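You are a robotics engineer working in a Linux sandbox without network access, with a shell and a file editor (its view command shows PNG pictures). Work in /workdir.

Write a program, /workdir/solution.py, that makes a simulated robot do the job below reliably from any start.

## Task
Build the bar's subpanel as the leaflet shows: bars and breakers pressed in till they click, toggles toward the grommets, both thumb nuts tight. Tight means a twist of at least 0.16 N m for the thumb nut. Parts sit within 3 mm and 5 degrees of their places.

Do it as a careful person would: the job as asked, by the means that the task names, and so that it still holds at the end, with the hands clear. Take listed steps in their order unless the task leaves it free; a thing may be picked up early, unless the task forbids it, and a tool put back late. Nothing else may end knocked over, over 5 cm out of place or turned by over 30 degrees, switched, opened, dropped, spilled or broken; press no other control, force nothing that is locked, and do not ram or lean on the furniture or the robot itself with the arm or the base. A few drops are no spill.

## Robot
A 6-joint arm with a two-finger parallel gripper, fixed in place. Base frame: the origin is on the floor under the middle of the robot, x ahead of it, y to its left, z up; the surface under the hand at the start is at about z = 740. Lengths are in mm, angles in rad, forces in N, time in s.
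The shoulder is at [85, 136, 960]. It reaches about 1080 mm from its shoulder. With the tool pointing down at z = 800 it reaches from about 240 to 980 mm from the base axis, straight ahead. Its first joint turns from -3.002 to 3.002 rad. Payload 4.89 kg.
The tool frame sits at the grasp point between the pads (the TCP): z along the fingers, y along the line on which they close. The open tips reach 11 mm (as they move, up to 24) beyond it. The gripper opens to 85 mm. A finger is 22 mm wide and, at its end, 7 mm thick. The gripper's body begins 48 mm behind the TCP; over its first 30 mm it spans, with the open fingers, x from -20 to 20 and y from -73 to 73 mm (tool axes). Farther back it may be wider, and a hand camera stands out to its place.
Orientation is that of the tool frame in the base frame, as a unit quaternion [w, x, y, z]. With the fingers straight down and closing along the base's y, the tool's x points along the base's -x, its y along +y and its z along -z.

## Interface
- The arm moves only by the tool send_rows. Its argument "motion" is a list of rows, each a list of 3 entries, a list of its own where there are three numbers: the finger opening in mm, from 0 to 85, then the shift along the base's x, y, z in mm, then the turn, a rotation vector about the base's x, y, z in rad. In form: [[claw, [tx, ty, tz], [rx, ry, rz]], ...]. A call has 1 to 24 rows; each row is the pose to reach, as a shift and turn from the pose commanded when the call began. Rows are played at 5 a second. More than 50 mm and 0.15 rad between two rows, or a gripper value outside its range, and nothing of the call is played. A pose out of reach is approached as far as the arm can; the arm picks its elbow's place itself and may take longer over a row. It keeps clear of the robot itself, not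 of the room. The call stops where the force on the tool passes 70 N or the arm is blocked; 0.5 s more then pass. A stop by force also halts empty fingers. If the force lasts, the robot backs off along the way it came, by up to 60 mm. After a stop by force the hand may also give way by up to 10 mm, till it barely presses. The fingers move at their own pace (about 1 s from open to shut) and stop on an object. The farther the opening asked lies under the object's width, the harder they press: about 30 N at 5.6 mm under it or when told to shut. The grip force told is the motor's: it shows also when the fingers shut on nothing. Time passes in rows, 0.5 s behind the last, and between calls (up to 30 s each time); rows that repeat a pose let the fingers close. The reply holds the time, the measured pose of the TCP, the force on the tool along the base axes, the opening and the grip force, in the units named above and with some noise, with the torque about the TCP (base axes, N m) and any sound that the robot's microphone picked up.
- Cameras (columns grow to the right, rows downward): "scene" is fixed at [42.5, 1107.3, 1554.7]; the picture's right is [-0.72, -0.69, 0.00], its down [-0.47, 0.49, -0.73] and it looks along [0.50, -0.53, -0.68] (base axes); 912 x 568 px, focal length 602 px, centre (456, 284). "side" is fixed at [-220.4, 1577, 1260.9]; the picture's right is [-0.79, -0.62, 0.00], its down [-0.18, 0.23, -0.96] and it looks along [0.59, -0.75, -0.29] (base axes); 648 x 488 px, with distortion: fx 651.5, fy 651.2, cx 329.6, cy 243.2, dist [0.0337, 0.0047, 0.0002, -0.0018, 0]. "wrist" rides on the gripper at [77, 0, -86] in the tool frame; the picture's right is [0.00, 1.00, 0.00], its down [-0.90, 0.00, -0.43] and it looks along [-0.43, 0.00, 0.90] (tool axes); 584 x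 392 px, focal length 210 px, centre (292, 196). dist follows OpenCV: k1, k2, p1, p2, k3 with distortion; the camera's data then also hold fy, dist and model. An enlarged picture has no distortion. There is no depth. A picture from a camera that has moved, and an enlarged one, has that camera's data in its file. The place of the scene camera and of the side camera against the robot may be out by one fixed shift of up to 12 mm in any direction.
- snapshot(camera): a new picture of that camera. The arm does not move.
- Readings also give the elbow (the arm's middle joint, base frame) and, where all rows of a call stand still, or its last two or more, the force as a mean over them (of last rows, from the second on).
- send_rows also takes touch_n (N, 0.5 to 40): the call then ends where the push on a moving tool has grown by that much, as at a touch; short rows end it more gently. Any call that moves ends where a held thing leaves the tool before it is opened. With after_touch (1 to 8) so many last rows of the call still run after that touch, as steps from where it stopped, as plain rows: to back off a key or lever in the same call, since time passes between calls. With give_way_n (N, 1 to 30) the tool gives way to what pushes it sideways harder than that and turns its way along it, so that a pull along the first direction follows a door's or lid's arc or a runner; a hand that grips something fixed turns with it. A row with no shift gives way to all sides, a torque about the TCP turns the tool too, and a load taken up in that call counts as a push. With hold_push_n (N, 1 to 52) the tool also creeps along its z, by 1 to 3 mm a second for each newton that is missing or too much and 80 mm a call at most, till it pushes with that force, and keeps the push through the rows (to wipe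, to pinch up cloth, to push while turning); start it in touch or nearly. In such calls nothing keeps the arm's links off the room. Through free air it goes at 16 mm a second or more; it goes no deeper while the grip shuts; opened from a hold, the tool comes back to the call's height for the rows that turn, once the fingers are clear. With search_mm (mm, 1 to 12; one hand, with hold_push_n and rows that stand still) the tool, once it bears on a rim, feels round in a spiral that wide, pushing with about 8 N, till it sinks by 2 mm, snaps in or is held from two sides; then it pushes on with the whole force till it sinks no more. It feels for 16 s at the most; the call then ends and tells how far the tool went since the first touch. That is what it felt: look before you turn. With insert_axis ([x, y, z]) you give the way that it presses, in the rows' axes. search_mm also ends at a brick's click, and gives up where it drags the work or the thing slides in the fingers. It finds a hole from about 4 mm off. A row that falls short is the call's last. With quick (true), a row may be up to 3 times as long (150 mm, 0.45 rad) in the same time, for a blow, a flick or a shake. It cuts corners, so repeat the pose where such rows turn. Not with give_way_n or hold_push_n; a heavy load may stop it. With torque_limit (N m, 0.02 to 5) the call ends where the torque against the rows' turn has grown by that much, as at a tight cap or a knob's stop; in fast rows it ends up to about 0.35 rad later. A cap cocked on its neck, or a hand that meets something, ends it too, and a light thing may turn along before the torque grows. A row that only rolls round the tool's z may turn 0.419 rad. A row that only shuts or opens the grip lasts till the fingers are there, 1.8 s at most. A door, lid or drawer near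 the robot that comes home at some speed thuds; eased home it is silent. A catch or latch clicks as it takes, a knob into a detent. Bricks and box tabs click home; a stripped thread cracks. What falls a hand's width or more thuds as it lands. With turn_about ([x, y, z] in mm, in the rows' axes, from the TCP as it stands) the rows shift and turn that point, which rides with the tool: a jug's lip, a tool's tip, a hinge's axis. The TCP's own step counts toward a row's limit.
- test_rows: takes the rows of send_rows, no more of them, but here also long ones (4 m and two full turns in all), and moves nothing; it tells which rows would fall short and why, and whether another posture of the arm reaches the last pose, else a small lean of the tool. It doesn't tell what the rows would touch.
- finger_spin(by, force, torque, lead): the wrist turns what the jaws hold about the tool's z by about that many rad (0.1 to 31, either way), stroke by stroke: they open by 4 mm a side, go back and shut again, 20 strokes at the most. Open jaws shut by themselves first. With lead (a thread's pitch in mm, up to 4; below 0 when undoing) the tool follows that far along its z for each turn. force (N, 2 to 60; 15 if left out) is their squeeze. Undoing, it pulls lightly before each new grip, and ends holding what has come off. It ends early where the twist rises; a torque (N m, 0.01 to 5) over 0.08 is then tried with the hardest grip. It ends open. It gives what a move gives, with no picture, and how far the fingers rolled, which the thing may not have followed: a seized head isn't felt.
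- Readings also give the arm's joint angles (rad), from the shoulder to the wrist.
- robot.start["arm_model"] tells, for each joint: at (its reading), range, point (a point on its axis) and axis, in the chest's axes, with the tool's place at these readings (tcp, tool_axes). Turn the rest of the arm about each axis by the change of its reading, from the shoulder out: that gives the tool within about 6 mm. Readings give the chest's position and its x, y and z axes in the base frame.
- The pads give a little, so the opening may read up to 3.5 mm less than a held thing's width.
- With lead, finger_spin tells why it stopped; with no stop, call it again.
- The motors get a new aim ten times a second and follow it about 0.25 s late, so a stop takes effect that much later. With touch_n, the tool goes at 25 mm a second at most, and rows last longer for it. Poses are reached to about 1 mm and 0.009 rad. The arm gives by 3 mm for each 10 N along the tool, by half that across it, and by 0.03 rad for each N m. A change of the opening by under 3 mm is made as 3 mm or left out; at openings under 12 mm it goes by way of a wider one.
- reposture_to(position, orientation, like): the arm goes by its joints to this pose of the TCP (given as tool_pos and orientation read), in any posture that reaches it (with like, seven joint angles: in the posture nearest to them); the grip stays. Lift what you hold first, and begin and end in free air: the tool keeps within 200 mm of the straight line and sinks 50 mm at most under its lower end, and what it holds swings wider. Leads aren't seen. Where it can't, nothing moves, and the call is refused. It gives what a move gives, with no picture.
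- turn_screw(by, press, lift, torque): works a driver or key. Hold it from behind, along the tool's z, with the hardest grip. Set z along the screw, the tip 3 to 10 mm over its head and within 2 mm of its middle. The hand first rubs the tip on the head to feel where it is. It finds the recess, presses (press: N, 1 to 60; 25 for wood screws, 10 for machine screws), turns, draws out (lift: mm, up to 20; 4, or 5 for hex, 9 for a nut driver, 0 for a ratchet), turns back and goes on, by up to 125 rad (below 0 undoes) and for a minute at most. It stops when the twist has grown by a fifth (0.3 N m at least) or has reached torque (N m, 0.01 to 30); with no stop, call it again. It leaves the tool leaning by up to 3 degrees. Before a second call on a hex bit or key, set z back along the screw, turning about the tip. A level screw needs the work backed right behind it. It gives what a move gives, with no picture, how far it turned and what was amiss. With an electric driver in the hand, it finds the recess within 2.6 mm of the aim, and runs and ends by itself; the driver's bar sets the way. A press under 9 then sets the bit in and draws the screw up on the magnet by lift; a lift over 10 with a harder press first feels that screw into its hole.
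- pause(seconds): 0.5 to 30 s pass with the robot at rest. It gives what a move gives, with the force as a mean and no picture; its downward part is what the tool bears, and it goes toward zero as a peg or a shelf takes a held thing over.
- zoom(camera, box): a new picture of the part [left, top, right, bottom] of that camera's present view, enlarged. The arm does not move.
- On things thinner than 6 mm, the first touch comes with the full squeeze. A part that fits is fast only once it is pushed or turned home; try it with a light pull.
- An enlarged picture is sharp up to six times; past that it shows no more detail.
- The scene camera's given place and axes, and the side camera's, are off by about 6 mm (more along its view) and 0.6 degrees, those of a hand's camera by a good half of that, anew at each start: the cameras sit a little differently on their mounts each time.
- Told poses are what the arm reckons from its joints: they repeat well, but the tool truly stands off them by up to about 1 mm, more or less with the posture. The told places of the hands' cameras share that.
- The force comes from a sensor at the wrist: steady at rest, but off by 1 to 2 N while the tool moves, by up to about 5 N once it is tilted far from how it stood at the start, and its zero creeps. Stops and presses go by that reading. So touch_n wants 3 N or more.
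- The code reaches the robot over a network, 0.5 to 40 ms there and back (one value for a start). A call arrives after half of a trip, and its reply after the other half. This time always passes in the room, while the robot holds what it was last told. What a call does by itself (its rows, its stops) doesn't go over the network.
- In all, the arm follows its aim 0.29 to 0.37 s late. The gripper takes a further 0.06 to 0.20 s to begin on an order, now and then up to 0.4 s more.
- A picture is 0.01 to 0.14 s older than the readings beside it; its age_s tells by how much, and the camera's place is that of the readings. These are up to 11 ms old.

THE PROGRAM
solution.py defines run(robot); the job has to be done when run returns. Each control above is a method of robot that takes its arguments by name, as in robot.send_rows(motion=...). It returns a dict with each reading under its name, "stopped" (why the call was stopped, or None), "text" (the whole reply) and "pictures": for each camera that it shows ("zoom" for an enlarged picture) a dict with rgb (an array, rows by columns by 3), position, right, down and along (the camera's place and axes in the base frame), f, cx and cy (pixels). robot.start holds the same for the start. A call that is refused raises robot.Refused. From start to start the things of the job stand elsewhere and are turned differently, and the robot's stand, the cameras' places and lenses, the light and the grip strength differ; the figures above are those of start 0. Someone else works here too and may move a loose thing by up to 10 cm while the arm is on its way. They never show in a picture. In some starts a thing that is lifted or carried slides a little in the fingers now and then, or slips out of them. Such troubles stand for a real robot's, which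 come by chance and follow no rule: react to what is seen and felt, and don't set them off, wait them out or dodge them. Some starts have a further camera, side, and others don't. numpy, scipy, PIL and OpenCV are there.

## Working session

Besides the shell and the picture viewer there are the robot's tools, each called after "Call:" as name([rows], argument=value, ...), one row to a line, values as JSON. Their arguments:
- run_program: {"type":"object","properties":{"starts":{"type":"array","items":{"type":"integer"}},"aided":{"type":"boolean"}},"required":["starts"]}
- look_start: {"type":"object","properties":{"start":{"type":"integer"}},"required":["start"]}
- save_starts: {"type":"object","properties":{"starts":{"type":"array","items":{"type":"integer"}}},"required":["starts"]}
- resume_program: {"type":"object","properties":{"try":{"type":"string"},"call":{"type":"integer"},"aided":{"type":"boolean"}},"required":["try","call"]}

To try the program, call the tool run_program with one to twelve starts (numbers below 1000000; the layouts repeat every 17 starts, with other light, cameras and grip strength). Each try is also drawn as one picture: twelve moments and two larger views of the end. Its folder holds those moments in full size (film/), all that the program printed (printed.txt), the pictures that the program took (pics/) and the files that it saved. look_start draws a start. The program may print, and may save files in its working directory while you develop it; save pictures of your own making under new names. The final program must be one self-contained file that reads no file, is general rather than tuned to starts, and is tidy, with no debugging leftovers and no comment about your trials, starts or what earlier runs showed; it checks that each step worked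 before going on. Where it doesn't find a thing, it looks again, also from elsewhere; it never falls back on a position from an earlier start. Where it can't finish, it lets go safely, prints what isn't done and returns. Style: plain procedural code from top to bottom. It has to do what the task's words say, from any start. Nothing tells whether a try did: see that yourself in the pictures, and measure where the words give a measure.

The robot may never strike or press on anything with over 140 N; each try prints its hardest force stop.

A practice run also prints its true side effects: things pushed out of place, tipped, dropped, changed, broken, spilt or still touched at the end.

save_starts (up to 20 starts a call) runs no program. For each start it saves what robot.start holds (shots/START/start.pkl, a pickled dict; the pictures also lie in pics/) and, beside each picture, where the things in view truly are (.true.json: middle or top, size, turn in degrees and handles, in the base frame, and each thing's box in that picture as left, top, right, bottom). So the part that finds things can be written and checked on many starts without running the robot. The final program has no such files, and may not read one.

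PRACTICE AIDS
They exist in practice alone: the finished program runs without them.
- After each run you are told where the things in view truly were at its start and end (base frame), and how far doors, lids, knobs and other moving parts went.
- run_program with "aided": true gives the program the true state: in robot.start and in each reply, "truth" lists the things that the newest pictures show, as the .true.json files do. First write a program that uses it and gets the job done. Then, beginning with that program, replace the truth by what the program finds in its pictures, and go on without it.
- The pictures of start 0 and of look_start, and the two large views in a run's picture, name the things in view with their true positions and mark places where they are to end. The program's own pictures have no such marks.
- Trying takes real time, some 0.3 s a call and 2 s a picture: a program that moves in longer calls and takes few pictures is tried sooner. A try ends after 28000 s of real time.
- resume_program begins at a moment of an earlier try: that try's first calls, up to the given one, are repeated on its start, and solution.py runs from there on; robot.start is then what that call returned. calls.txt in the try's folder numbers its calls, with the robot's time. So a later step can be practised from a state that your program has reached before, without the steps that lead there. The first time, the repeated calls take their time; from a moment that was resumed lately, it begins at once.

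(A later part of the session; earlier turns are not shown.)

```bash
cd /workdir && cat src/f_arm.py src/g_travel.py
```

```text
# ---------------------------------------------------------------- the arm


def measure_arm(start):
    """Takes the lengths of the links and the joints' ranges from the robot's own model."""
    model = start["arm_model"]
    used = [0, 1, 3, 4, 5, 6]
    points = np.array(model["point"])[used] + start["chest position"]
    axes = unit(np.array(model["axis"])[used])

    def apart(a, b, axis):
        return np.linalg.norm(np.cross(b - a, axis))

    S.base = np.array([*points[0, :2], points[1, 2]])
    S.upper_arm, S.forearm = apart(points[1], points[2], axes[1]), apart(points[2], points[3], axes[1])
    S.wrist_side = (points[4] - points[0]) @ axes[1]
    S.wrist_offset = apart(points[4], points[5], axes[5])
    S.hand_length = (np.add(model["tcp"], start["chest position"]) - points[4]) @ axes[5]
    S.limits = np.array(model["range"])[used] + [0.1, -0.1]
    S.limits[2, 0] = 0.12
    S.limits[4] = [0.45, np.pi - 0.45]


def wrist_axes(position, z):
    """For a TCP and a tool's z: the wrist's middle, the shoulder's axis and the middle wrist joint's axis."""
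    wrist = position - S.hand_length * z
    out = wrist - S.base
    swing = np.arctan2(out[..., 1], out[..., 0]) - np.arcsin(np.minimum(1, S.wrist_side / np.hypot(out[..., 0], out[..., 1])))
    shoulder = np.stack([-np.sin(swing), np.cos(swing), 0 * swing], -1)
    return wrist, shoulder, unit(np.cross(z, shoulder))


def solve_arm(poses):
    """The joint angles at these poses, by how far each is out of reach (mm), and points along the arm."""
    z = poses[..., :3, 2]
    wrist, shoulder, link = wrist_axes(poses[..., :3, 3], z)
    ahead = np.cross(shoulder, UP)
    knuckle = wrist - S.wrist_offset * link
    out, rise = ((knuckle - S.base) * ahead).sum(-1), knuckle[..., 2] - S.base[2]
    a, b = S.upper_arm, S.forearm
    bend = np.arccos(np.clip((out ** 2 + rise ** 2 - a * a - b * b) / (2 * a * b), -1, 1))
    lift = np.arctan2(out, rise) - np.arctan2(b * np.sin(bend), a + b * np.cos(bend))
    pitch = np.arctan2(-link[..., 2], (link * ahead).sum(-1))
    roll = np.arctan2((poses[..., :3, 1] * link).sum(-1), -(poses[..., :3, 0] * link).sum(-1))
    joints = np.stack([np.arctan2(ahead[..., 1], ahead[..., 0]), lift, bend, lift + bend - pitch,
                       np.arccos(np.clip((z * shoulder).sum(-1), -1, 1)), roll], -1)
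    longest = np.sqrt(a * a + b * b + 2 * a * b * np.cos(S.limits[2, 0] + 0.01))
    beyond = out - np.sqrt(np.maximum(longest ** 2 - rise ** 2, 0))
    elbow = S.base + a * (np.sin(lift)[..., None] * ahead + np.cos(lift)[..., None] * UP)
    side = S.wrist_side * shoulder
    chain = [(poses[..., :3, 3] - 140 * z, wrist - 25 * z, 5), (wrist, knuckle - 20 * link, 4),
             (knuckle, knuckle - 1.15 * side, 5), (knuckle - side, elbow, 11), (elbow + side, S.base + side, 8)]
    spheres = [p + (q - p) * t for p, q, count in chain for t in np.linspace(0, 1, count)]
    return joints, beyond, np.stack(spheres, -2)


def reachable(poses, spare=0.0):
    joints, beyond, spheres = solve_arm(poses)
    off_base = np.linalg.norm(spheres[..., :5, :2] - S.base[:2], axis=-1).min(-1) > 280
    return ((joints >= S.limits[:, 0]) & (joints <= S.limits[:, 1])).all(-1) & (beyond <= -spare + 0.5) & off_base


def tool_poses(positions, z, rolls):
    """Tool poses from TCPs, directions of the fingers and angles of the last joint."""
    link = wrist_axes(positions, z)[2]
    x = -link * np.cos(rolls)[..., None] - np.cross(z, link) * np.sin(rolls)[..., None]
    poses = np.tile(np.eye(4), rolls.shape + (1, 1))
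    poses[..., :3, :] = np.stack([x, np.cross(z, x), z, positions], -1)
    return poses


def pulled_in(poses):
    """The poses, each drawn toward the shoulder as far as the arm needs to reach it."""
    poses = np.array(poses)
    joints, beyond, _ = solve_arm(poses)
    poses[..., 0, 3] -= np.maximum(beyond, 0) * np.cos(joints[..., 0])
    poses[..., 1, 3] -= np.maximum(beyond, 0) * np.sin(joints[..., 0])
    return poses


def line(A, B, count):
    """count poses from A (left out) straight to B."""
    t = np.arange(1, count + 1)[:, None] / count
    poses = np.tile(np.eye(4), (count, 1, 1))
    poses[:, :3, :3] = Rotation.from_rotvec(t * turn_of(B[:3, :3] @ A[:3, :3].T)).as_matrix() @ A[:3, :3]
    poses[:, :3, 3] = A[:3, 3] + t * (B[:3, 3] - A[:3, 3])
    return poses


def rows_needed(A, B, step):
    return int(max(1, np.ceil(np.linalg.norm(B[:3, 3] - A[:3, 3]) / step), np.ceil(angle_between(A, B) / 7)))


def swing(A, B, step):
    """Poses from A (left out) to B round the robot's base, with the last joint kept in its range."""
    ends = np.array([A, B])
    out = ends[:, :3, 3] - S.base
    polar = np.column_stack([np.hypot(out[:, 0], out[:, 1]), np.arctan2(out[:, 1], out[:, 0]), ends[:, 2, 3],
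                             solve_arm(ends)[0][:, 5], ends[:, :3, 2]])
    t = np.linspace(0, 1, 121)
    mixed = polar[0] + t[:, None] * (polar[1] - polar[0])
    positions = np.column_stack([S.base[0] + mixed[:, 0] * np.cos(mixed[:, 1]), S.base[1] + mixed[:, 0] * np.sin(mixed[:, 1]), mixed[:, 2]])
    poses = tool_poses(positions, unit(mixed[:, 4:]), mixed[:, 3])
    turns = Rotation.from_matrix(poses[1:, :3, :3] @ poses[:-1, :3, :3].transpose(0, 2, 1)).magnitude()
    effort = np.maximum(np.linalg.norm(np.diff(positions, axis=0), axis=1) / step, turns / 0.115) + 1e-6
    effort = np.concatenate([[0], np.cumsum(effort)])
    chosen = np.searchsorted(effort, np.linspace(0, effort[-1], int(np.ceil(effort[-1])) + 1)[1:])
    return poses[np.minimum(chosen, 120)]


def note(reply):
    """Takes in the readings of a reply."""
    w, x, y, z = reply["orientation"]
    S.tool = frame(Rotation.from_quat([x, y, z, w]).as_matrix(), reply["tool_pos"])
    S.reply = reply
    S.force = np.array(reply.get("mean force", reply["ft_force"]), float)
    S.clicked |= any(sound in str(reply.get("heard")) for sound in ("snap", "click"))
    if "heard" in reply.get("text", ""): say("HEARD", reply.get("heard"))  #D
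    return reply


def holds():
    return abs(S.reply["finger_gap"] - S.held["width"] + 1) < 3.5 and S.reply["finger_force"] > 5


def send(poses, gap=None, **options):
    """One call of rows through these poses; the rows count from where the tool now stands."""
    S.gap = S.gap if gap is None else float(np.clip(gap, 0, 85))
    rows = [[S.gap, (T[:3, 3] - S.tool[:3, 3]).tolist(), turn_of(T[:3, :3] @ S.tool[:3, :3].T).tolist()] for T in poses]
    reply = note(S.robot.send_rows(motion=rows, **options))
    if S.held is not None and ("left the tool" in str(reply["stopped"]) or not holds()):
        raise Trouble("the " + S.held["kind"] + " slipped out of the fingers")
    return reply


def follow(poses, gap=None):
    """Goes through the poses in free air and comes to rest at the last."""
    poses = list(poses) + [poses[-1]]
    while poses:
        rows = []
        while poses and len(rows) < 22:
            last = rows[-1] if rows else S.tool
            rows.append(line(last, poses[0], rows_needed(last, poses[0], 48))[0])
            if np.allclose(rows[-1], poses[0], atol=1e-6):
                poses.pop(0)
        reply = send(rows, gap)
        if reply["stopped"]:
            raise Trouble("a move was stopped: " + str(reply["stopped"]))
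        if np.linalg.norm(S.tool[:3, 3] - rows[-1][:3, 3]) > 25 or angle_between(S.tool, rows[-1]) > 8:
            raise Trouble("the arm did not get where it was sent")


def settle(T, within=0.3):
    """Takes out what is left between the tool and the pose T."""
    for _ in range(3):
        if np.linalg.norm(S.tool[:3, 3] - T[:3, 3]) < within and angle_between(S.tool, T) < within:
            return
        follow([T])


def slide(T, step=25, gap=None):
    follow(line(S.tool, T, rows_needed(S.tool, T, step)), gap)
# ---------------------------------------------------------------- getting about without touching anything

DOWN = np.diag([-1.0, 1.0, -1.0])
ARM_RADII = np.repeat([42, 44, 46, 48, 62], [5, 4, 5, 11, 8])


def others(*without):
    return [t for t in S.things if not any(t is other for other in without)]


def obstacles(*without):
    """The boxes of everything known on the bench, but for the given things."""
    return np.vstack([S.boards, S.clutter, thing_boxes(others(*without))])


def blockers_of(*without):
    """The boxes that can hide something from the camera."""
    return np.vstack([S.boards, thing_boxes(others(*without))])


def clearance(poses, gap, world, load=NO_BOXES, limit=15):
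    """At each pose, the least distance (up to limit) from the hand, its load and the arm to the world."""
    poses = np.asarray(poses)
    hand = hand_boxes(gap)
    spheres = solve_arm(poses)[2]
    least = least_gaps(poses, np.vstack([hand, load]), world, limit)
    least = np.minimum(least, lowest(placed(hand[2:], poses)).min(1) - S.bench)
    least = np.minimum(least, (spheres[..., 2] - ARM_RADII).min(1) - S.bench)
    tall = world[2 * world[:, 2] - lowest(world) > (spheres[..., 2] - ARM_RADII).min() - limit]
    if len(tall):
        least = np.minimum(least, (room_around(spheres.reshape(-1, 3), tall).reshape(len(poses), -1) - ARM_RADII).min(1))
    return least


def raised(T, by):
    return pulled_in(shifted(T, by * UP))


def route(A, B, gap, world, load=NO_BOXES, step=45):
    """The lowest way from A to B that stays clear: up, round the base, and down. None if there is none."""
    wanted = np.minimum(10, clearance([A, B], gap, world, load) - 1.5)
    for extra in (0, 25, 55, 90, 130, 180, 240, 320):
        level = max(A[2, 3], B[2, 3]) + extra
        top_a, top_b = raised(A, level - A[2, 3]), raised(B, level - B[2, 3])
        across = pulled_in(swing(top_a, top_b, 15))
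        rise, sink = line(A, top_a, rows_needed(A, top_a, 20)), line(top_b, B, rows_needed(top_b, B, 20))
        if not reachable(across).all() or clearance(across, gap, world, load).min() < min(10, wanted.min() + extra / 4):
            continue
        if all(clearance(leg, gap, world, load).min() >= least for leg, least in zip((rise, sink), wanted)):
            return [*line(A, top_a, rows_needed(A, top_a, step)), *pulled_in(swing(top_a, top_b, step)),
                    *line(top_b, B, rows_needed(top_b, B, step))]
    return None


def load_boxes():
    return NO_BOXES if S.held is None else boxes_of(KINDS[S.held["kind"]]["solids"], S.held["in hand"])


def travel(T, gap=None):
    """Takes the hand, with what it holds, to the pose T."""
    world, load = obstacles(S.held), load_boxes()
    width = max(S.gap, gap or 0) if S.held is None else S.held["width"]
    way = route(S.tool, T, width, world, load, 45 if S.held is None else 32)
    if way is None:
        raise Trouble("no clear way for the hand")
    follow(way, gap)


# ---------------------------------------------------------------- taking pictures


def make_view(picture):
    u, _, vt = np.linalg.svd(np.stack([picture["right"], picture["down"], picture["along"]], 1))
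    told = frame(u @ vt, picture["position"] - S.camera_shift)
    tone = cv2.GaussianBlur(np.sqrt(picture["rgb"].astype(np.float32) / 255 + 0.02), (0, 0), 0.8)
    return dict(told=told, pose=nudged(told, S.camera_error), f=picture["f"], rgb=picture["rgb"], tone=tone,
                centre=np.array([picture["cx"], picture["cy"]]) - 0.5, tool=S.tool,
                hand=placed(hand_boxes(S.reply["finger_gap"]), S.tool))


def look(points=None, margin=0):
    """A picture from the hand's camera, enlarged onto the points and margin mm around them."""
    height, width = S.lens["rgb"].shape[:2]
    box = [0, 0, width, height]
    if points is not None:
        now = dict(S.lens, pose=S.tool @ S.mount)
        points = np.atleast_2d(points)
        depth = np.maximum(apply(inv(now["pose"]), points)[:, 2:], 30)
        pixels, pad = project(now, points), margin * now["f"] / depth
        low, high = (pixels - pad).min(0), (pixels + pad).max(0)
        half = np.array([width, height]) / 2 * np.clip(((high - low) / [width, height]).max(), 1 / 6, 1)
        middle = np.clip((low + high) / 2, half, [width, height] - half)
        box = np.rint([*(middle - half), *(middle + half)]).astype(int).tolist()
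    return make_view(S.robot.zoom(camera="wrist", box=box)["pictures"]["zoom"])


def viewpoint(target, distance, facing, slant):
    """The tool pose whose camera looks along the heading facing, slant degrees off the plumb line, at the target."""
    R = rot("z", facing) @ rot("y", 13 - slant) @ DOWN
    sight = rot("z", facing) @ rot("y", -slant) @ -UP
    return frame(R, target - distance * sight - R @ S.mount[:3, 3])


def arrives(way):
    """Follows a way, and tells whether the arm got to its end; near its own stand it may decline."""
    try:
        follow(way)
    except Trouble as trouble:  #D
        say("NOT ARRIVED", trouble, way[-1][:3, 3], S.tool[:3, 3], solve_arm(way[-1])[0], S.reply["joint angles"], S.reply["text"][-200:].replace("\n", "|")); return False  #D
    except Trouble:
        return False
    return True


def go_look(target, distance, facings, slants=(13, 26, 40, 52)):
    """Takes the camera to the first of these views of the target that is within reach and clear."""
    poses = np.array([viewpoint(target, distance, facing, slant) for slant in slants for facing in facings])
    poses = poses[reachable(poses, 5)]
    world = obstacles()
    for T in poses:
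        way = clearance([T], S.gap, world)[0] > 12 and route(S.tool, T, S.gap, world)
        if way and arrives(way):
            return True
    return False


def outward(point):
    return heading(point - S.base)
```

```bash
cd /workdir && cat src/n_again.py src/o_job.py src/l_hands.py
```

```text
# ---------------------------------------------------------------- finding a part that has fallen or been moved


def tilts():
    """Rotations that turn a part's six faces, and directions spread evenly between them, upward."""
    k = np.arange(56) + 0.5
    heights, angles = 1 - k / 28, k * np.pi * (3 - np.sqrt(5))
    faces = [rot("x", a) for a in (0, 90, 180, 270)] + [rot("y", 90), rot("y", -90)]
    return faces + [rot("y", -np.degrees(np.arccos(z))) @ rot("z", np.degrees(a)) for z, a in zip(heights, angles)]


def climb(views, name, T, step, blockers):
    """Turns and shifts the pose, in ever smaller steps, to where the kind suits the views best."""
    kind = KINDS[name]
    grid = np.stack(np.meshgrid(*[(-1, 0, 1)] * 3), -1).reshape(-1, 3)
    shifts = np.stack(np.meshgrid(*[np.arange(-2, 3)] * 3), -1).reshape(-1, 3) * 0.6
    for size in step * np.array([1, 1, 0.7, 0.5, 0.35]):
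        middle = apply(T, kind["middle"])
        poses = [frame(R, middle) @ shifted(T, -middle) for R in Rotation.from_rotvec(grid * 1.5 * size / kind["radius"]).as_matrix()]
        scores = np.mean([likeness(v, name, poses, shifts * size, size, blockers) for v in views], 0)
        k, m = np.unravel_index(scores.argmax(), scores.shape)
        T = shifted(poses[k], shifts[m] * size)
    return T


def search_askew(views, name, spot, reach, blockers):
    """Poses of the kind near a spot, turned any way and at any height at which it is clear of other things."""
    kind = KINDS[name]
    step = np.clip(kind["radius"] / 7, 3.5, 12)
    shifts, own = square(reach, step), boxes_of(kind["solids"], frame())
    poses = [frame(rot("z", a) @ R, [*spot[:2], S.bench + 40]) @ frame(None, -kind["middle"]) for R in tilts() for a in range(0, 360, 15)]
    scores = likeness(views[0], name, poses, shifts, step)
    guesses = []
    for _ in range(14):
        near = np.linalg.norm(shifts - shifts[scores.max(0).argmax()], axis=1) < 0.4 * kind["radius"]
        for k in np.argsort(-scores[:, near].max(1))[:8]:
            T = shifted(poses[k], shifts[near][scores[k, near].argmax()])
            ray = apply(T, kind["middle"]) - views[0]["pose"][:3, 3]
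            slides = np.arange(-35, 75, 5)[:, None] * ray / ray[2]
            moved = np.array([shifted(T, slide) for slide in slides])
            gaps = np.minimum(least_gaps(moved, own, blockers, 30), lowest(placed(own, moved)).min(1) - S.bench)
            merits = np.mean([likeness(v, name, [T], slides, step, blockers)[0] for v in views], 0) * (np.abs(gaps) < 2 * step + 4)
            guesses.append((merits.max(), moved[merits.argmax()]))
        scores[:, near] = 0
    return [climb(views, name, T, step, blockers) for _, T in sorted(guesses, key=lambda g: -g[0])[:10]]


def look_round(spot):
    """Enlarged pictures of a spot from above and from two more sides."""
    spot, views = np.array([*spot[:2], S.bench + 30]), []
    for turn, slants in ((0, (13, 26, 40, 52)), (110, (22, 10, 35, 50)), (-110, (22, 10, 35, 50))):
        facings = [outward(spot) + share * turn for share in (1, 0.7, 0.35)]
        if any(go_look(spot, distance, facings, slants) for distance in (370, 450, 560)):
            views.append(look(spot, 150))
    return views


def lost_things():
    return [t for t in S.things if t["pose"] is None]


def examine(spot, place):
    """Checks the loose parts round a spot, and searches there for those that are missing."""
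    views = look_round(spot)
    S.examined = views  #D
    for thing in S.things:
        if not thing["placed"] and thing["pose"] is not None and np.linalg.norm((middle_of(thing) - spot)[:2]) < 150:
            blockers = blockers_of(thing)
            best = best_views(views, middle_of(thing), 0.7 * KINDS[thing["kind"]]["radius"], blockers, 2)
            T, quality = refine(best, thing["kind"], thing["pose"], blockers) if best else (thing["pose"], 1)
            say("recheck", thing["kind"], quality)  #D
            thing["pose"] = T if quality > LIKELY else None
    for thing in lost_things() if views else ():
        name, kind, blockers = thing["kind"], KINDS[thing["kind"]], blockers_of()
        found = [(t["pose"], t["quality"] + 0.04) for t in sightings(views, name, 1, blockers, kind["usual"] + kind["unusual"])[:1]]
        if not found or found[0][1] < 0.72:
            poses = search_askew(views, name, spot, 130, blockers) + [S.box["pose"] @ frame(None, place)]
            found += [refine(views, name, T, blockers, 6, 10) for T in poses]
        found = [(T, quality) for T, quality in found if quality > 0.48 and not overlaps(dict(kind=name, pose=T), blockers)]
        say("seek", name, [(q, apply(T, kind["middle"])) for T, q in sorted(found, key=lambda f: -f[1])[:3]])  #D
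        if found:
            thing["pose"] = max(found, key=lambda f: f[1])[0]
            own = thing_boxes([thing])
            S.clutter = S.clutter[(point_gaps(S.clutter[:, :3], own).min(1) > 12) | (S.clutter[:, 3] > 20)]
        for v in views: shot(v, (name, thing["pose"]))  #D


def look_again(spot, place):
    """Looks round the spot; a part that is still missing is sought in the enclosure and then all over the bench."""
    examine(spot, place)
    if lost_things() and 40 < np.linalg.norm((spot - S.box["pose"][:3, 3])[:2]) < 300:
        examine(S.box["pose"][:3, 3], place)
    for tile in sorted(apply(S.box["pose"], [(x, y, 0) for x, y in NEAR_TILES + FAR_TILES]), key=lambda p: np.linalg.norm(p - spot)):
        if not lost_things():
            return
        if any(go_look(tile, distance, [outward(tile)]) for distance in (440, 520, 620)):
            view, name = look(tile, 170), lost_things()[0]["kind"]
            for guess in sightings([view], name, 1, blockers_of(), KINDS[name]["usual"] + KINDS[name]["unusual"])[:1]:
                examine(middle_of(guess), place)
    if lost_things():
        raise Trouble("the " + lost_things()[0]["kind"] + " is nowhere to be seen")
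# ---------------------------------------------------------------- the job


def put_aside():
    """Sets the held part down on a free spot, in any rest that the grip allows."""
    thing = S.held
    thing["mishaps"] += 1
    picks = [dict(thing=thing, grasp=inv(thing["in hand"]), width=thing["width"], merit=0)]
    for shunned in (S.spot, None):
        for rest in rests_from(thing, S.tool @ thing["in hand"]):
            moves = settings_for(thing, picks, rest, obstacles(thing), shunned)
            if moves:
                return set_down(moves[0])
    raise Trouble("there is no room to set down the " + thing["kind"])


def after_slip():
    """A part that slipped is lost, unless the fingers have caught it again in some other way."""
    thing, S.spot = S.held, held_middle()
    gap = note(S.robot.pause(seconds=1))["finger_gap"]
    say("after slip", gap, S.reply["finger_force"], S.force)  #D
    if gap > 2.5:
        thing.update(width=gap, mishaps=3)
        if lowest(placed(load_boxes(), S.tool)).min() > S.bench + 30:
            return
        release(open_gap(gap))
    thing["pose"], S.held = None, None


def free_hand():
    """Lifts the hand clear and empties it."""
    if S.held is not None and not holds():
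        after_slip()
    slide(hover_over(S.tool, S.reply["finger_gap"], load_boxes()), 12)
    if S.held is not None:
        spot = S.spot
        put_aside()
        S.spot = spot


def do_step(name, place):
    """Gets one part to its place. After any trouble the hand is emptied and the things near by are looked at anew."""
    troubles, troubled, S.clicked = 0, False, False
    for _ in range(30):
        S.variety = 0.5 * (troubles > 1)
        try:
            if troubled:
                free_hand()
                look_again(S.spot, place)
                troubled = False
            loose = [t for t in S.things if t["kind"] == name and not t["placed"]][:1 if name == "bar" else None]
            for thing in loose:
                if sits_in(thing, place):
                    return secure(thing, place)
            move = plan(loose, place)
            if check_from_above(move):
                take(move)
                if "down" in move:
                    set_down(move)
                else:
                    put_in(move)
        except (Trouble, S.robot.Refused) as trouble:
            say("TROUBLE", trouble, S.tool[:3, 3], apply(inv(S.box["pose"]), S.tool[:3, 3]), "gap", S.reply["finger_gap"], str(S.reply["stopped"])[:48])  #D
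            troubles, troubled = troubles + 1 + 3 * troubled * bool(lost_things()), True
            if troubles > 10:
                raise
    raise Trouble("the " + name + " did not get to its place")


def withdraw():
    """Lets go of anything that is still held and takes the hand up, clear of the work."""
    for _ in range(4):
        try:
            free_hand()
            slide(raised(S.tool, max(0, S.bench + 220 - S.tool[2, 3])))
            return
        except (Trouble, S.robot.Refused):
            continue


def run(robot):
    begin(robot)
    done = 0
    try:
        survey()
        save_state()  #D
        for name, place in STEPS:
            do_step(name, place)
            done += 1
    except (Trouble, robot.Refused) as trouble:
        print("Stopped:", trouble)
        print("Not done:", ", ".join(name for name, _ in STEPS[done:]))
    withdraw()
    if done == len(STEPS):
        print("The subpanel is built.")
    say("END", done, "MB", __import__("resource").getrusage(0).ru_maxrss // 1024, "cpu", time.process_time())  #D
# ---------------------------------------------------------------- taking parts and setting them down


def hover_over(T, gap, load=NO_BOXES):
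    """The pose over T at which the hand and its load pass above every loose part."""
    rise = max(30, S.bench + SAFE_HEIGHT - lowest(placed(np.vstack([hand_boxes(gap), load]), T)).min())
    return pulled_in(shifted(T, rise * way_up(T[:3, 1])))


def feel_down(T, force, step):
    """Goes straight toward T till the push has grown by force; tells whether it met something."""
    count = min(24, rows_needed(S.tool, T, step))
    return bool(send(line(S.tool, T, count), touch_n=force)["stopped"])


def push(force):
    """Bears down with this force for a moment."""
    send([S.tool] * 6, hold_push_n=force, insert_axis=[0, 0, -1])


def set_gap(gap):
    send([S.tool], gap)


def measure_held(view):
    """Fits the held part in a picture, and so learns how it sits between the fingers; small changes are the likelier."""
    thing, best = S.held, (0, None)
    starts = [(turn, x, y, z) for turn in (0, -12, 12, -25, 25) for x in (0, -6, 6) for z in (0, 6) for y in (0, -1.5, 1.5)[:1 if x or z else 3]]
    for turn, x, y, z in starts:
        start = S.tool @ frame(rot("y", turn), [x, y, z]) @ thing["in hand"]
        T, quality, _ = fit([view], thing["kind"], start, [4, 2.5, 1.5, 0.9, 0.7], (5, 1.5, 5, 1, 10, 1), axes=S.tool[:3, :3])
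        best = max(best, (quality - angle_between(T, S.tool @ thing["in hand"]) / 400, T), key=lambda f: f[0])
        if best[0] > 0.8:
            break
    say("held", best[0], step_of(thing["in hand"], inv(S.tool) @ best[1], np.eye(3), KINDS[thing["kind"]]["middle"]))  #D
    shot(view, (thing["kind"], best[1]))  #D
    if best[0] < 0.35:
        raise Trouble("the " + thing["kind"] + " does not sit well in the fingers")
    thing["in hand"] = inv(S.tool) @ best[1]


def held_middle():
    return apply(S.tool @ S.held["in hand"], KINDS[S.held["kind"]]["middle"])


def top_verdict(view, name, T, blockers):
    """1 if the top of a bar or grommet is where the pose has it, -1 if another face is there, 0 if that does not show.

    A bar's top is the face with the screws, a grommet's the one without a groove.
    """
    height = 15 if name == "bar" else 29
    x, y = np.meshgrid(np.arange(-10, 10.1, 0.4), [-5, -1, 0, 1, 5])
    points = apply(T, np.stack([x, y, np.full(x.shape, height)], -1))
    pixels = project(view, points)
    facing = unit(view["pose"][:3, 3] - points[2, 25]) @ T[:3, 2]
    if facing < (0.3 if name == "bar" else 0.5) or not in_picture(view, pixels).all() or hidden(view, points[2], blockers).any():
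        return 0
    green = sample(view["tone"], pixels)[..., 1] ** 2
    middle = green[1:4].mean(0)
    if name == "bar":
        return 1 if np.abs(middle[4:] + middle[:-4] - 2 * middle[2:-2]).mean() > 0.08 * middle.mean() else -1
    return 1 if middle.mean() > 0.92 * green[::4].mean() else -1


def turned_right(view, thing):
    """A bar or grommet looks much alike when it is turned over; gives the one of its poses that suits the view."""
    name, height = thing["kind"], 7.1 if thing["kind"] == "bar" else 14.5
    turns = {"bar": (0, 180), "grommet": (0, 180, 90, -90)}.get(name)
    if not turns:
        return thing["pose"]
    twins = [thing["pose"] @ frame(rot("y", a), height * UP) @ frame(None, -height * UP) for a in turns]
    return max(twins, key=lambda T: top_verdict(view, name, T, blockers_of(thing)))


def check_from_above(move):
    """Goes over the part and measures it there; tells whether it can be taken as planned."""
    thing, kind = move["thing"], KINDS[move["thing"]["kind"]]
    S.spot = middle_of(thing)
    travel(hover_over(thing["pose"] @ move["skew"] @ move["grasp"], move["gap"]), move["gap"])
    view = look(middle_of(thing), kind["radius"] + 22)
    T, quality = refine([view], thing["kind"], thing["pose"], blockers_of(thing), height=0.6)
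    say("take", thing["kind"], move["width"], quality, step_of(thing["pose"], T, np.eye(3), kind["middle"]), "lean", np.degrees(np.arccos(-S.tool[2, 2])), "narrow" * int(move["gap"] < open_gap(move["width"])))  #D
    shot(view, (thing["kind"], T))  #D
    if quality < (LIKELY if thing.pop("doubted", False) else 0.54):
        thing.update(pose=None, doubted=True)
        raise Trouble("the " + thing["kind"] + " is not where it was")
    thing["pose"] = T
    twin = turned_right(view, thing)
    if angle_between(T, twin) > 45:
        say("TWIN", T[2, :3], twin[2, :3])  #D
        thing["pose"] = refine([view], thing["kind"], twin, blockers_of(thing), height=3)[0]
        return False
    return room_for((T @ move["skew"] @ move["grasp"])[None], np.array([move["gap"]]), obstacles(thing))[0] > 0.3


def take(move):
    """Grips the part under the hand and lifts it."""
    thing, width, gap = move["thing"], move["width"], move["gap"]
    gripped = thing["pose"] @ move["skew"]
    target = gripped @ move["grasp"]
    slide(hover_over(target, gap))
    if feel_down(target, 6, 5) and np.linalg.norm(S.tool[:3, 3] - target[:3, 3]) > 3:
        raise Trouble("the fingers met something beside the " + thing["kind"])
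    settle(target, 0.6)
    set_gap(0)
    thing.update({"in hand": inv(S.tool) @ gripped, "width": width, "refusals": 0, "mishaps": 0})
    S.held, S.clicked = thing, False
    say("shut", S.reply["finger_gap"], S.reply["finger_force"], S.force)  #D
    if not holds():
        release(gap)
        raise Trouble("the fingers missed the " + thing["kind"])
    slide(raised(S.tool, 10), 5)
    slide(hover_over(target, width, load_boxes()), 15)


def release(gap):
    """Opens the fingers and leaves the part where it is."""
    thing, S.held = S.held, None
    thing["pose"] = S.tool @ thing["in hand"]
    set_gap(gap)


def draw_back(height):
    slide(raised(S.tool, 12), 6)
    slide(raised(S.tool, height - 12), 20)


def set_down(move):
    """Stands the held part on the bench at the planned pose and draws the hand away."""
    thing, width = move["thing"], move["width"]
    S.spot = move["down"][:3, 3]
    travel(hover_over(move["down"] @ inv(thing["in hand"]), width, load_boxes()))
    careful = thing["mishaps"] < 3
    if careful:
        measure_held(look(held_middle(), min(KINDS[thing["kind"]]["radius"] + 12, 110)))
    target = move["down"] @ inv(thing["in hand"])
    target = shifted(target, max(0, S.bench - lowest(placed(hand_boxes(width), target)).min()) * UP)
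    if room_for(target[None], np.array([open_gap(width)]), obstacles(thing))[0] < 0:
        raise Trouble("the " + thing["kind"] + " has shifted too far in the fingers")
    slide(hover_over(target, width, load_boxes()))
    met = feel_down(shifted(target, 4 * UP), 6, 5) or feel_down(shifted(target, -3 * UP), 3, 0.7)
    say("down", met, S.tool[2, 3] - target[2, 3], S.force, S.reply["finger_gap"])  #D
    if careful and S.tool[2, 3] > target[2, 3] + 7:
        raise Trouble("the " + thing["kind"] + " met something before it reached the bench")
    release(open_gap(width))
    thing["pose"] = move["down"]
    draw_back(hover_over(target, S.gap)[2, 3] - target[2, 3])
```

```bash
cd /workdir && cat src/k_plan.py src/d_boxes.py
```

```text
# ---------------------------------------------------------------- choosing how to take a part and where to put it

SAFE_HEIGHT = 74  # no loose part stands higher


def open_gap(width):
    return min(85.0, width + 11)


def way_up(closing, up=UP):
    """The direction nearest to up in which fingers that close along this line can come and go."""
    return unit(up - (closing @ up)[..., None] * closing)


def hold_of(grip, z, tips):
    """For fingers along z with their tips at these offsets from the grip's centre: the share of a full hold, and its lever."""
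    axis, (i, j) = grip["axis"], [k for k in range(3) if k != grip["axis"]]
    face = np.zeros((81, 3))
    face[:, [i, j]] = square(4, 1)[:, :2] / 4.5 * grip["half"][[i, j]]
    behind, aside = (((tips[:, None] - face) * way[..., None, :]).sum(-1) for way in (z, np.cross(np.eye(3)[axis], z)))
    touch = (behind > 0) & (behind < 30) & (np.abs(aside) < 11)
    area = 4 * grip["half"][i] * grip["half"][j]
    lever = np.linalg.norm(touch @ face / (touch.sum(1, keepdims=True) + 1e-9), axis=1)
    return np.minimum(1, touch.mean(1) * area / min(area, 330)), lever


def pad_choices(grip, z, floors):
    """Places of the finger tips for fingers that point along z, with how well they hold, best first."""
    axis = grip["axis"]
    x = np.cross(np.eye(3)[axis], z)
    offsets = square(np.linalg.norm(np.delete(grip["half"], axis)) + 3, 1.5)
    tips = offsets[:, :1] * z + offsets[:, 1:2] * x
    for up, level in floors:
        tips = tips[(tips + grip["centre"]) @ up - 11 * abs(x @ up) - (grip["width"] / 2 + 12) * abs(up[axis]) >= level]
    share, lever = hold_of(grip, z, tips)
    merit = np.sqrt(share) - lever / 80 - np.abs(tips @ x) / 150 - np.abs(tips @ z) / 400
    order = np.argsort(-merit)
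    order = order[share[order] > 0.22][:40]
    return grip["centre"] + tips[order], merit[order]


def grasps_of(name, ups, fitting):
    """The kind's grasps that work with each of these directions of the part up: (grip, tool in the part's frame, merit)."""
    kind = KINDS[name]
    key = (fitting, *np.round(np.ravel(ups) * 30).astype(int))
    if key in kind["grasps"]:
        return kind["grasps"][key]
    own, found = boxes_of(kind["solids"], frame()), []
    bottoms = [-resting(kind["solids"], np.array([up, up, up]))[2, 3] for up in ups]
    for grip in kind["grips"]:
        if (fitting and not grip["fits"]) or abs(ups[0][grip["axis"]]) > 0.72 or abs(ups[1][grip["axis"]]) > 0.15:
            continue
        floors = [(ups[0], bottoms[0] + 1.4), (ups[1], bottoms[1] + (-1.8 if name == "bar" and not fitting else 2))]
        floors += [(UP, grip["floor"])] if grip["floor"] else []
        closing = np.eye(3)[grip["axis"]]
        for angle in np.arange(0, 360, 7.5):
            z = rot("xyz"[grip["axis"]], angle) @ np.roll(closing, 1)
            lean = max(np.degrees(np.arccos(np.clip(-z @ up, -1, 1))) for up in ups)
            if lean > (31 if fitting else 69):
                continue
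            tips, merits = pad_choices(grip, z, floors)
            for y in (closing, -closing) if len(tips) else ():
                R = np.column_stack([np.cross(y, z), y, z])
                tools = np.array([frame(R, tip - z * tip_reach(grip["width"])) for tip in tips])
                free = least_gaps(tools, hand_boxes(grip["width"] + 2.4), own, 1)
                for lift in [0 * UP] + [way_up(closing, up) * height for up in ups for height in (12, 30)]:
                    free = np.minimum(free, least_gaps(frame(None, lift) @ tools, hand_boxes(open_gap(grip["width"])), own, 1))
                chosen = []
                for k in np.flatnonzero(free > 0.75):
                    if len(chosen) < 2 and np.linalg.norm(tips[chosen] - tips[k], axis=1).min(initial=9) > 4:
                        chosen.append(k)
                found += [(grip, tools[k], merits[k] + grip["liking"] - lean / (40 if fitting else 150)) for k in chosen]
    if kind["alike"] > 2 and min(abs(up[2]) for up in ups) > 0.99:
        found = [(grip, frame(rot("z", a)) @ tool, merit) for grip, tool, merit in found for a in range(0, 180, 30)]
    kind["grasps"][key] = found
    return found


def room_for(tools, widths, world, lifts=(0, 14, 32, 60)):
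    """The hand's clearance on its way down to each of the tool poses; far below zero for those out of reach."""
    room = np.where(reachable(tools, 2), 15.0, -99.0)
    for width in np.unique(widths):
        for lift in lifts:
            live = np.flatnonzero((widths == width) & (room > 0))
            if len(live):
                poses = tools[live]
                poses[:, :3, 3] += lift * way_up(poses[:, :3, 1])
                poses = pulled_in(poses)
                room[live] = np.minimum(room[live], np.where(reachable(poses), clearance(poses, width, world), -99))
    return room


def ease(tools, room, least):
    """A merit for tool poses with this much room: clear of things, and not at the end of the arm's ranges."""
    joints, beyond, _ = solve_arm(tools)
    slack = np.minimum(joints - S.limits[:, 0], S.limits[:, 1] - joints)[:, [0, 3, 4, 5]].min(1)
    merit = np.sqrt(np.clip(room, 0, 12) / 12) + np.minimum(slack, 0.4) / 2 + np.minimum(-beyond, 20) / 100
    return np.where(room >= least, merit + S.chance.uniform(0, S.variety + 1e-6, len(room)), -np.inf)


def pick_choices(thing, pose, up, fitting, world):
    """The grasps with which the thing can be taken at this pose and turned that way up, best first."""
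    grasps = grasps_of(thing["kind"], [pose[2, :3], up], fitting)
    if not grasps:
        return []
    tools = pose @ np.array([g[1] for g in grasps])
    gaps = np.array([open_gap(g[0]["width"]) for g in grasps])
    merits = ease(tools, room_for(tools, gaps, world), 3) + [g[2] for g in grasps]
    return [dict(thing=thing, grasp=grasps[k][1], skew=frame(), width=grasps[k][0]["width"], gap=gaps[k], merit=merits[k])
            for k in np.argsort(-merits) if merits[k] > -np.inf]


def trial_grasps(grip, trials):
    """Grasps from rows of: angle about the closing line, side of the camera, depth and side offset of the tips, two skews.

    Gives the tool in the part's frame, the turn that the shutting pads give the part, and the share of a full hold.
    """
    closing = np.eye(3)[grip["axis"]]
    z = Rotation.from_rotvec(trials[:, :1] * closing).apply(np.roll(closing, 1))
    y = np.sign(trials[:, 1:2]) * closing
    x = np.cross(y, z)
    tips = trials[:, 2:3] * z + trials[:, 3:4] * x
    grasps, skews = np.tile(np.eye(4), (2, len(trials), 1, 1))
    grasps[:, :3] = np.stack([x, y, z, grip["centre"] + tips - z * tip_reach(grip["width"])], -1)
    skews[:, :3, :3] = Rotation.from_rotvec(trials[:, 4:5] * x + trials[:, 5:] * z).as_matrix()
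    skews[:, :3, 3] = grip["centre"] - skews[:, :3, :3] @ grip["centre"]
    return grasps, skews, hold_of(grip, z, tips)[0]


def narrow_picks(thing, world):
    """For a part in a tight corner: each grip's grasp with the most room, sought among shallow and slightly skew ones too."""
    own, picks = boxes_of(KINDS[thing["kind"]]["solids"], frame()), []
    for grip in KINDS[thing["kind"]]["grips"]:
        width, gap, reach = grip["width"], min(85, grip["width"] + 7), np.delete(grip["half"], grip["axis"]).max() + 6
        span = np.array([np.pi, 1, reach, reach, 0.15, 0.15])
        trials, best = S.chance.uniform(-span, span, (4000, 6)), None
        for spread in 0.75 ** np.arange(8):
            grasps, skews, share = trial_grasps(grip, trials)
            tools = thing["pose"] @ skews @ grasps
            live = np.flatnonzero((tools[:, 2, 2] < -0.4) & (np.abs(tools[:, 2, 1]) < 0.72) & (share > 0.22))
            live = live[lowest(placed(hand_boxes(width)[:2], tools[live])).min(1) > S.bench + 1.4]
            for poses, opening in ((grasps, width + 2.4), (skews @ grasps, gap)):
                live = live[least_gaps(poses[live], hand_boxes(opening), own, 1.5) > 0.75 + 0.7 * (opening == gap)] if len(live) else live
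            if not len(live):
                break
            room = room_for(tools[live], np.full(len(live), gap), world)
            merits = np.minimum(room, 4) + 4 * np.sqrt(share[live]) - 6 * np.linalg.norm(trials[live, 4:], axis=1)
            k = merits.argmax()
            if room[k] > 0.8:
                best = dict(thing=thing, grasp=grasps[live[k]], skew=skews[live[k]], width=width, gap=gap, merit=merits[k] / 4)
            leaders = trials[live[np.argsort(-merits)[:20]]]
            steps = S.chance.normal(size=(12 * len(leaders), 6)) * spread * [0.1, 0, 2, 2, 0.05, 0.05]
            trials = np.clip(np.vstack([leaders, np.repeat(leaders, 12, 0) + steps]), -span - [9, 0, 0, 0, 0, 0], span + [9, 0, 0, 0, 0, 0])
        picks += [best] if best else []
    return picks


def plan_fitting(thing, pose, place, world):
    """The best way to take the upright thing at this pose to its place in the enclosure."""
    kind = KINDS[thing["kind"]]
    picks = pick_choices(thing, pose, UP, True, world)[:60] if pose[2, 2] > 0.85 else []
    moves = [dict(pick, place=frame(rot("z", a), place)) for pick in picks for a in np.arange(kind["alike"]) * 360 / kind["alike"]]
    if not moves:
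        return None
    tools = S.box["pose"] @ np.array([m["place"] @ m["grasp"] for m in moves])
    room = room_for(tools, np.array([min(85, m["width"] + 6) for m in moves]), world)
    room[~reachable(frame(None, kind["hover"] * UP) @ tools, 3)] = -99
    merits = ease(tools, room, 0.5) + [m["merit"] for m in moves]
    return moves[merits.argmax()] if merits.max() > -np.inf else None


def free_spots(thing, world, shunned=None):
    """A few spots on the bench with much room round them, well within reach."""
    points = ground_grid(S.box["pose"][:3, 3], 700, 12).reshape(-1, 3)
    points = points[[cv2.pointPolygonTest(S.free_bench, p[:2].tolist(), True) > 8 for p in points]]
    room = room_around(points + 8 * UP, world) - (0.75 if thing["kind"] != "cover" else 0.85) * KINDS[thing["kind"]]["radius"]
    radius = np.linalg.norm((points - S.base)[:, :2], axis=1)
    merit = np.minimum(room, 60) - np.maximum(radius - 720, 0) / 5 - np.maximum(450 - radius, 0) / 5
    merit[room < 8] = -np.inf
    if shunned is not None:
        merit[np.linalg.norm((points - shunned)[:, :2], axis=1) < 150] = -np.inf
    spots = []
    while len(spots) < 6 and merit.max() > -np.inf:
        spots.append(points[merit.argmax()])
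        merit[np.linalg.norm(points - spots[-1], axis=1) < 45] = -np.inf
    return spots


def plan_settings(thing, pose, rest, world, shunned=None):
    """Ways to take the thing at this pose and set it down on the bench in this rest, best first."""
    picks = pick_choices(thing, pose, rest[2, :3], False, world)
    return settings_for(thing, picks[:4] + picks[4::1 + len(picks) // 8], rest, world, shunned)


def settings_for(thing, picks, rest, world, shunned=None):
    """Ways to set the thing down in this rest when it is held in one of these ways, best first."""
    spots = free_spots(thing, world, shunned) if picks else []
    moves = [dict(pick, down=frame(rot("z", a), spot) @ rest) for pick in picks for spot in spots for a in range(0, 360, 20)]
    if not moves:
        return []
    tools = np.array([m["down"] @ m["grasp"] for m in moves])
    room = room_for(tools, np.array([open_gap(m["width"]) for m in moves]), world, (0, 25))
    around = least_gaps(np.array([m["down"] for m in moves]), boxes_of(KINDS[thing["kind"]]["solids"], frame()), world, 40)
    merits = ease(tools, np.minimum(room, around - 4), 4) + [m["merit"] for m in moves] + around / 100
    return [moves[k] for k in np.argsort(-merits) if merits[k] > -np.inf]


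def rests_from(thing, pose):
    """The ways in which the thing may be set down: upright, or as it lies, or on a side."""
    kind = KINDS[thing["kind"]]
    rests = [resting(kind["solids"], (rest @ frame(rot("z", a)))[:3, :3])
             for rest in [frame()] + kind["usual"] + kind["unusual"] for a in (0, 180)[:kind["alike"]]]
    rests = [rests[0], max(rests, key=lambda r: r[2, :3] @ pose[2, :3])] + rests[:(1 + len(kind["usual"])) * min(2, kind["alike"])]
    return [r for k, r in enumerate(rests) if all(r[2, :3] @ earlier[2, :3] < 0.98 for earlier in rests[:k])]


def plan_moves(thing, pose, place, world, stops):
    """The first move of a way to the thing's place with so many stops on the bench; None if there is none."""
    if stops == 0:
        return plan_fitting(thing, pose, place, world)
    for rest in rests_from(thing, pose)[:1 if stops == 1 else None]:
        moves = plan_settings(thing, pose, rest, world)
        for move in moves[:3] + moves[3::1 + len(moves) // 8]:
            if plan_moves(thing, move["down"], place, world, stops - 1):
                return move
    return None


def plan_fetching(thing, world, shunned=None):
    """A move that gets the thing out of a tight corner and onto a free spot; None if there is none."""
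    picks = narrow_picks(thing, world)
    for rest in rests_from(thing, thing["pose"]):
        level = [pick for pick in picks if abs(rest[2, :3] @ pick["grasp"][:3, 1]) < 0.2 and rest[2, :3] @ pick["grasp"][:3, 2] < -0.35]
        moves = settings_for(thing, level, rest, world, shunned)
        if moves:
            return moves[0]
    return None


def plan_directly(thing, place, world):
    """The first move of the shortest way to the thing's place with roomy grasps; None if there is none."""
    return next((move for stops in range(3) for move in [plan_moves(thing, thing["pose"], place, world, stops)] if move), None)


def moves_away(thing, shunned):
    """A few moves that take the thing to different spots, none of them near the shunned one."""
    world, spots = obstacles(thing), np.zeros((0, 3))
    for rest in rests_from(thing, thing["pose"])[1::-1]:
        for move in plan_settings(thing, thing["pose"], rest, world, shunned):
            if len(spots) < 3 and np.linalg.norm(spots - move["down"][:3, 3], axis=1).min(initial=99) > 60:
                spots = np.vstack([spots, move["down"][:3, 3]])
                yield move
    if not len(spots):
        yield from filter(None, [plan_fetching(thing, world, shunned)])


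def plan_clearing(thing, planner):
    """A move that takes a loose neighbour away so that the planner finds a way for the thing; None if there is none."""
    loose = [t for t in others(thing) if not t["placed"] and t["kind"] != "cover"]
    loose = sorted(loose, key=lambda t: np.linalg.norm(middle_of(t) - middle_of(thing)))[:4]
    for group in [[t] for t in loose] + [loose[:count] for count in range(2, len(loose) + 1)]:
        world = obstacles(thing, *group)
        for neighbour in group if planner(world) else ():
            for move in moves_away(neighbour, middle_of(thing)):
                if planner(np.vstack([world, thing_boxes([dict(neighbour, pose=move["down"])])])):
                    return move
    return None


def plan(candidates, place):
    """The next move toward getting one of these parts to its place; narrow grasps come last."""
    for stops in range(3):
        for thing in candidates:
            move = plan_moves(thing, thing["pose"], place, obstacles(thing), stops)
            if move:
                return move
    for thing in candidates:
        move = (plan_clearing(thing, lambda world: plan_directly(thing, place, world)) or plan_fetching(thing, obstacles(thing))
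                or plan_clearing(thing, lambda world: narrow_picks(thing, world)))
        if move:
            return move
    raise Trouble("there is no room to take the " + candidates[0]["kind"])
# ---------------------------------------------------------------- room taken by things and by the hand

NO_BOXES = np.zeros((0, 15))
CAMERA = (77, 0, -86)


def boxes_of(solids, T):
    """Rows of centre, half sizes and the nine entries of the axes, for solids at pose T."""
    solids = np.asarray(solids, float)
    return np.hstack([apply(T, solids[:, :3]), solids[:, 3:6], np.tile(T[:3, :3].ravel(), (len(solids), 1))])


def tip_reach(gap):
    """How far the finger tips stand beyond the TCP at this opening."""
    return np.sqrt(57.5 ** 2 - (gap / 2 - 5.7) ** 2) - 33.3


def hand_boxes(gap):
    """The gripper in tool axes; the first two boxes are the pads."""
    tip, inner = tip_reach(gap), gap / 2
    boxes = [boxes_of([block(11, (s * inner, s * (inner + 7.5)), (tip - 37.5, tip), BLACK) for s in (-1, 1)], frame())]
    swing = np.arctan2(tip + 33.3, inner - 5.7) - np.radians(57.4)
    crank = np.array([30.6 + 31.8 * np.cos(swing), -83.5 + 31.8 * np.sin(swing)])
    joint, heel = np.array([inner + 7.5, tip - 44.5]), np.array([inner + 25.5, tip - 51])
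    links = [((13.2, -77.5), joint, 19.5, 5), (crank, heel, 13.5, 6), ((30.6, -83.5), crank, 9, 7),
             (joint, heel, 9, 6), (joint + (4, 0), (inner + 7.5, tip - 19), 7.5, 3.5)]
    for s in (-1, 1):
        for a, b, width, thick in links:
            a, b = np.array([0, s * a[0], a[1]]), np.array([0, s * b[0], b[1]])
            T = frame(rot("x", heading((b - a)[1:])), (a + b) / 2)
            boxes.append(boxes_of([block(width, np.linalg.norm(b - a) / 2 + thick, thick, BLACK)], T))
    boxes.append(boxes_of([block(20, 22, (-80, -48), BLACK), block(31, 38, (-110, -66), BLACK),
                           block((-60, -30), 19, (-120, -72), BLACK), block((30, 80), 10, (-124, -100), BLACK)], frame()))
    boxes.append(boxes_of([block(21, 21, (-26, -1), BLACK)], frame(rot("y", -25.5), CAMERA)))
    return np.vstack(boxes)


def placed(boxes, poses):
    """The boxes carried along to each of the poses."""
    R = poses[..., None, :3, :3]
    centres = (R @ boxes[:, :3, None])[..., 0] + poses[..., None, :3, 3]
    axes = (R @ boxes[:, 6:].reshape(-1, 3, 3)).reshape(centres.shape[:-1] + (9,))
    return np.concatenate([centres, np.broadcast_to(boxes[:, 3:6], centres.shape), axes], -1)


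def in_box_axes(points, boxes):
    axes = boxes[:, 6:].reshape(-1, 3, 3)
    local = points @ axes.transpose(1, 0, 2).reshape(3, -1)
    return local.reshape(points.shape[:-1] + (len(boxes), 3)) - np.einsum("mi,mij->mj", boxes[:, :3], axes)


def point_gaps(points, boxes):
    """Distance from each point to each box, below zero inside it."""
    outside = np.abs(in_box_axes(points, boxes)) - boxes[:, 3:6]
    return np.sqrt((np.maximum(outside, 0) ** 2).sum(-1)) + np.minimum(outside.max(-1), 0)


def room_around(points, boxes):
    """Distance from each point to the nearest box."""
    return np.concatenate([point_gaps(some, boxes).min(1) for some in np.array_split(points, 1 + len(points) // 1000)])


def box_gaps(first, second):
    """The widest gap that any separating plane leaves between the boxes of each pair."""
    A, B = (b[:, 6:].reshape(-1, 3, 3).transpose(0, 2, 1) for b in (first, second))
    crossed = np.cross(A[:, :, None], B[:, None]).reshape(-1, 9, 3)
    axes = unit(np.concatenate([A, B, np.where((np.abs(crossed) < 1e-3).all(-1, keepdims=True), A[:, :1], crossed)], 1))
    spread = sum(np.abs(axes @ M.transpose(0, 2, 1)) @ b[:, 3:6, None] for M, b in ((A, first), (B, second)))
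    return (np.abs(axes @ (second[:, :3] - first[:, :3])[:, :, None]) - spread).max((1, 2))


def hidden(view, points, boxes):
    """Whether one of the boxes, or the hand, is between the camera and each point."""
    boxes = np.vstack([boxes, view["hand"]])
    eye = in_box_axes(view["pose"][:3, 3], boxes)
    rays = in_box_axes(points, boxes) - eye
    rays = np.where(np.abs(rays) < 1e-9, 1e-9, rays)
    mid, span = -eye / rays, boxes[:, 3:6] / np.abs(rays)
    enter = (mid - span).max(-1)
    return ((enter < (mid + span).min(-1)) & (enter > 0) & (enter < 0.995)).any(-1)


def grown(boxes, by):
    return np.hstack([boxes[:, :3], boxes[:, 3:6] + by, boxes[:, 6:]])


def least_gaps(poses, shapes, boxes, limit):
    """At each pose, the least distance (up to limit) from the shapes that it carries to the boxes."""
    if len(poses) > 60:
        return np.concatenate([least_gaps(some, shapes, boxes, limit) for some in np.array_split(poses, 1 + len(poses) // 60)])
    moved = placed(shapes, poses)
    span = np.linalg.norm(shapes[:, 3:6], axis=1)
    boxes = boxes[(point_gaps(poses[:, :3, 3], boxes) < (np.linalg.norm(shapes[:, :3], axis=1) + span).max() + limit).any(0)]
    least = np.full(len(poses), float(limit))
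    k, m, n = np.nonzero(point_gaps(moved[..., :3], boxes) - span[:, None] < limit)
    if len(k):
        np.minimum.at(least, k, box_gaps(moved[k, m], boxes[n]))
    return least


def lowest(boxes):
    return boxes[..., 2] - (np.abs(boxes[..., 12:]) * boxes[..., 3:6]).sum(-1)


def middle_of(thing):
    return apply(thing["pose"], KINDS[thing["kind"]]["middle"])


def thing_boxes(things):
    return np.vstack([NO_BOXES] + [boxes_of(KINDS[t["kind"]]["solids"], t["pose"]) for t in things if t["pose"] is not None])
```

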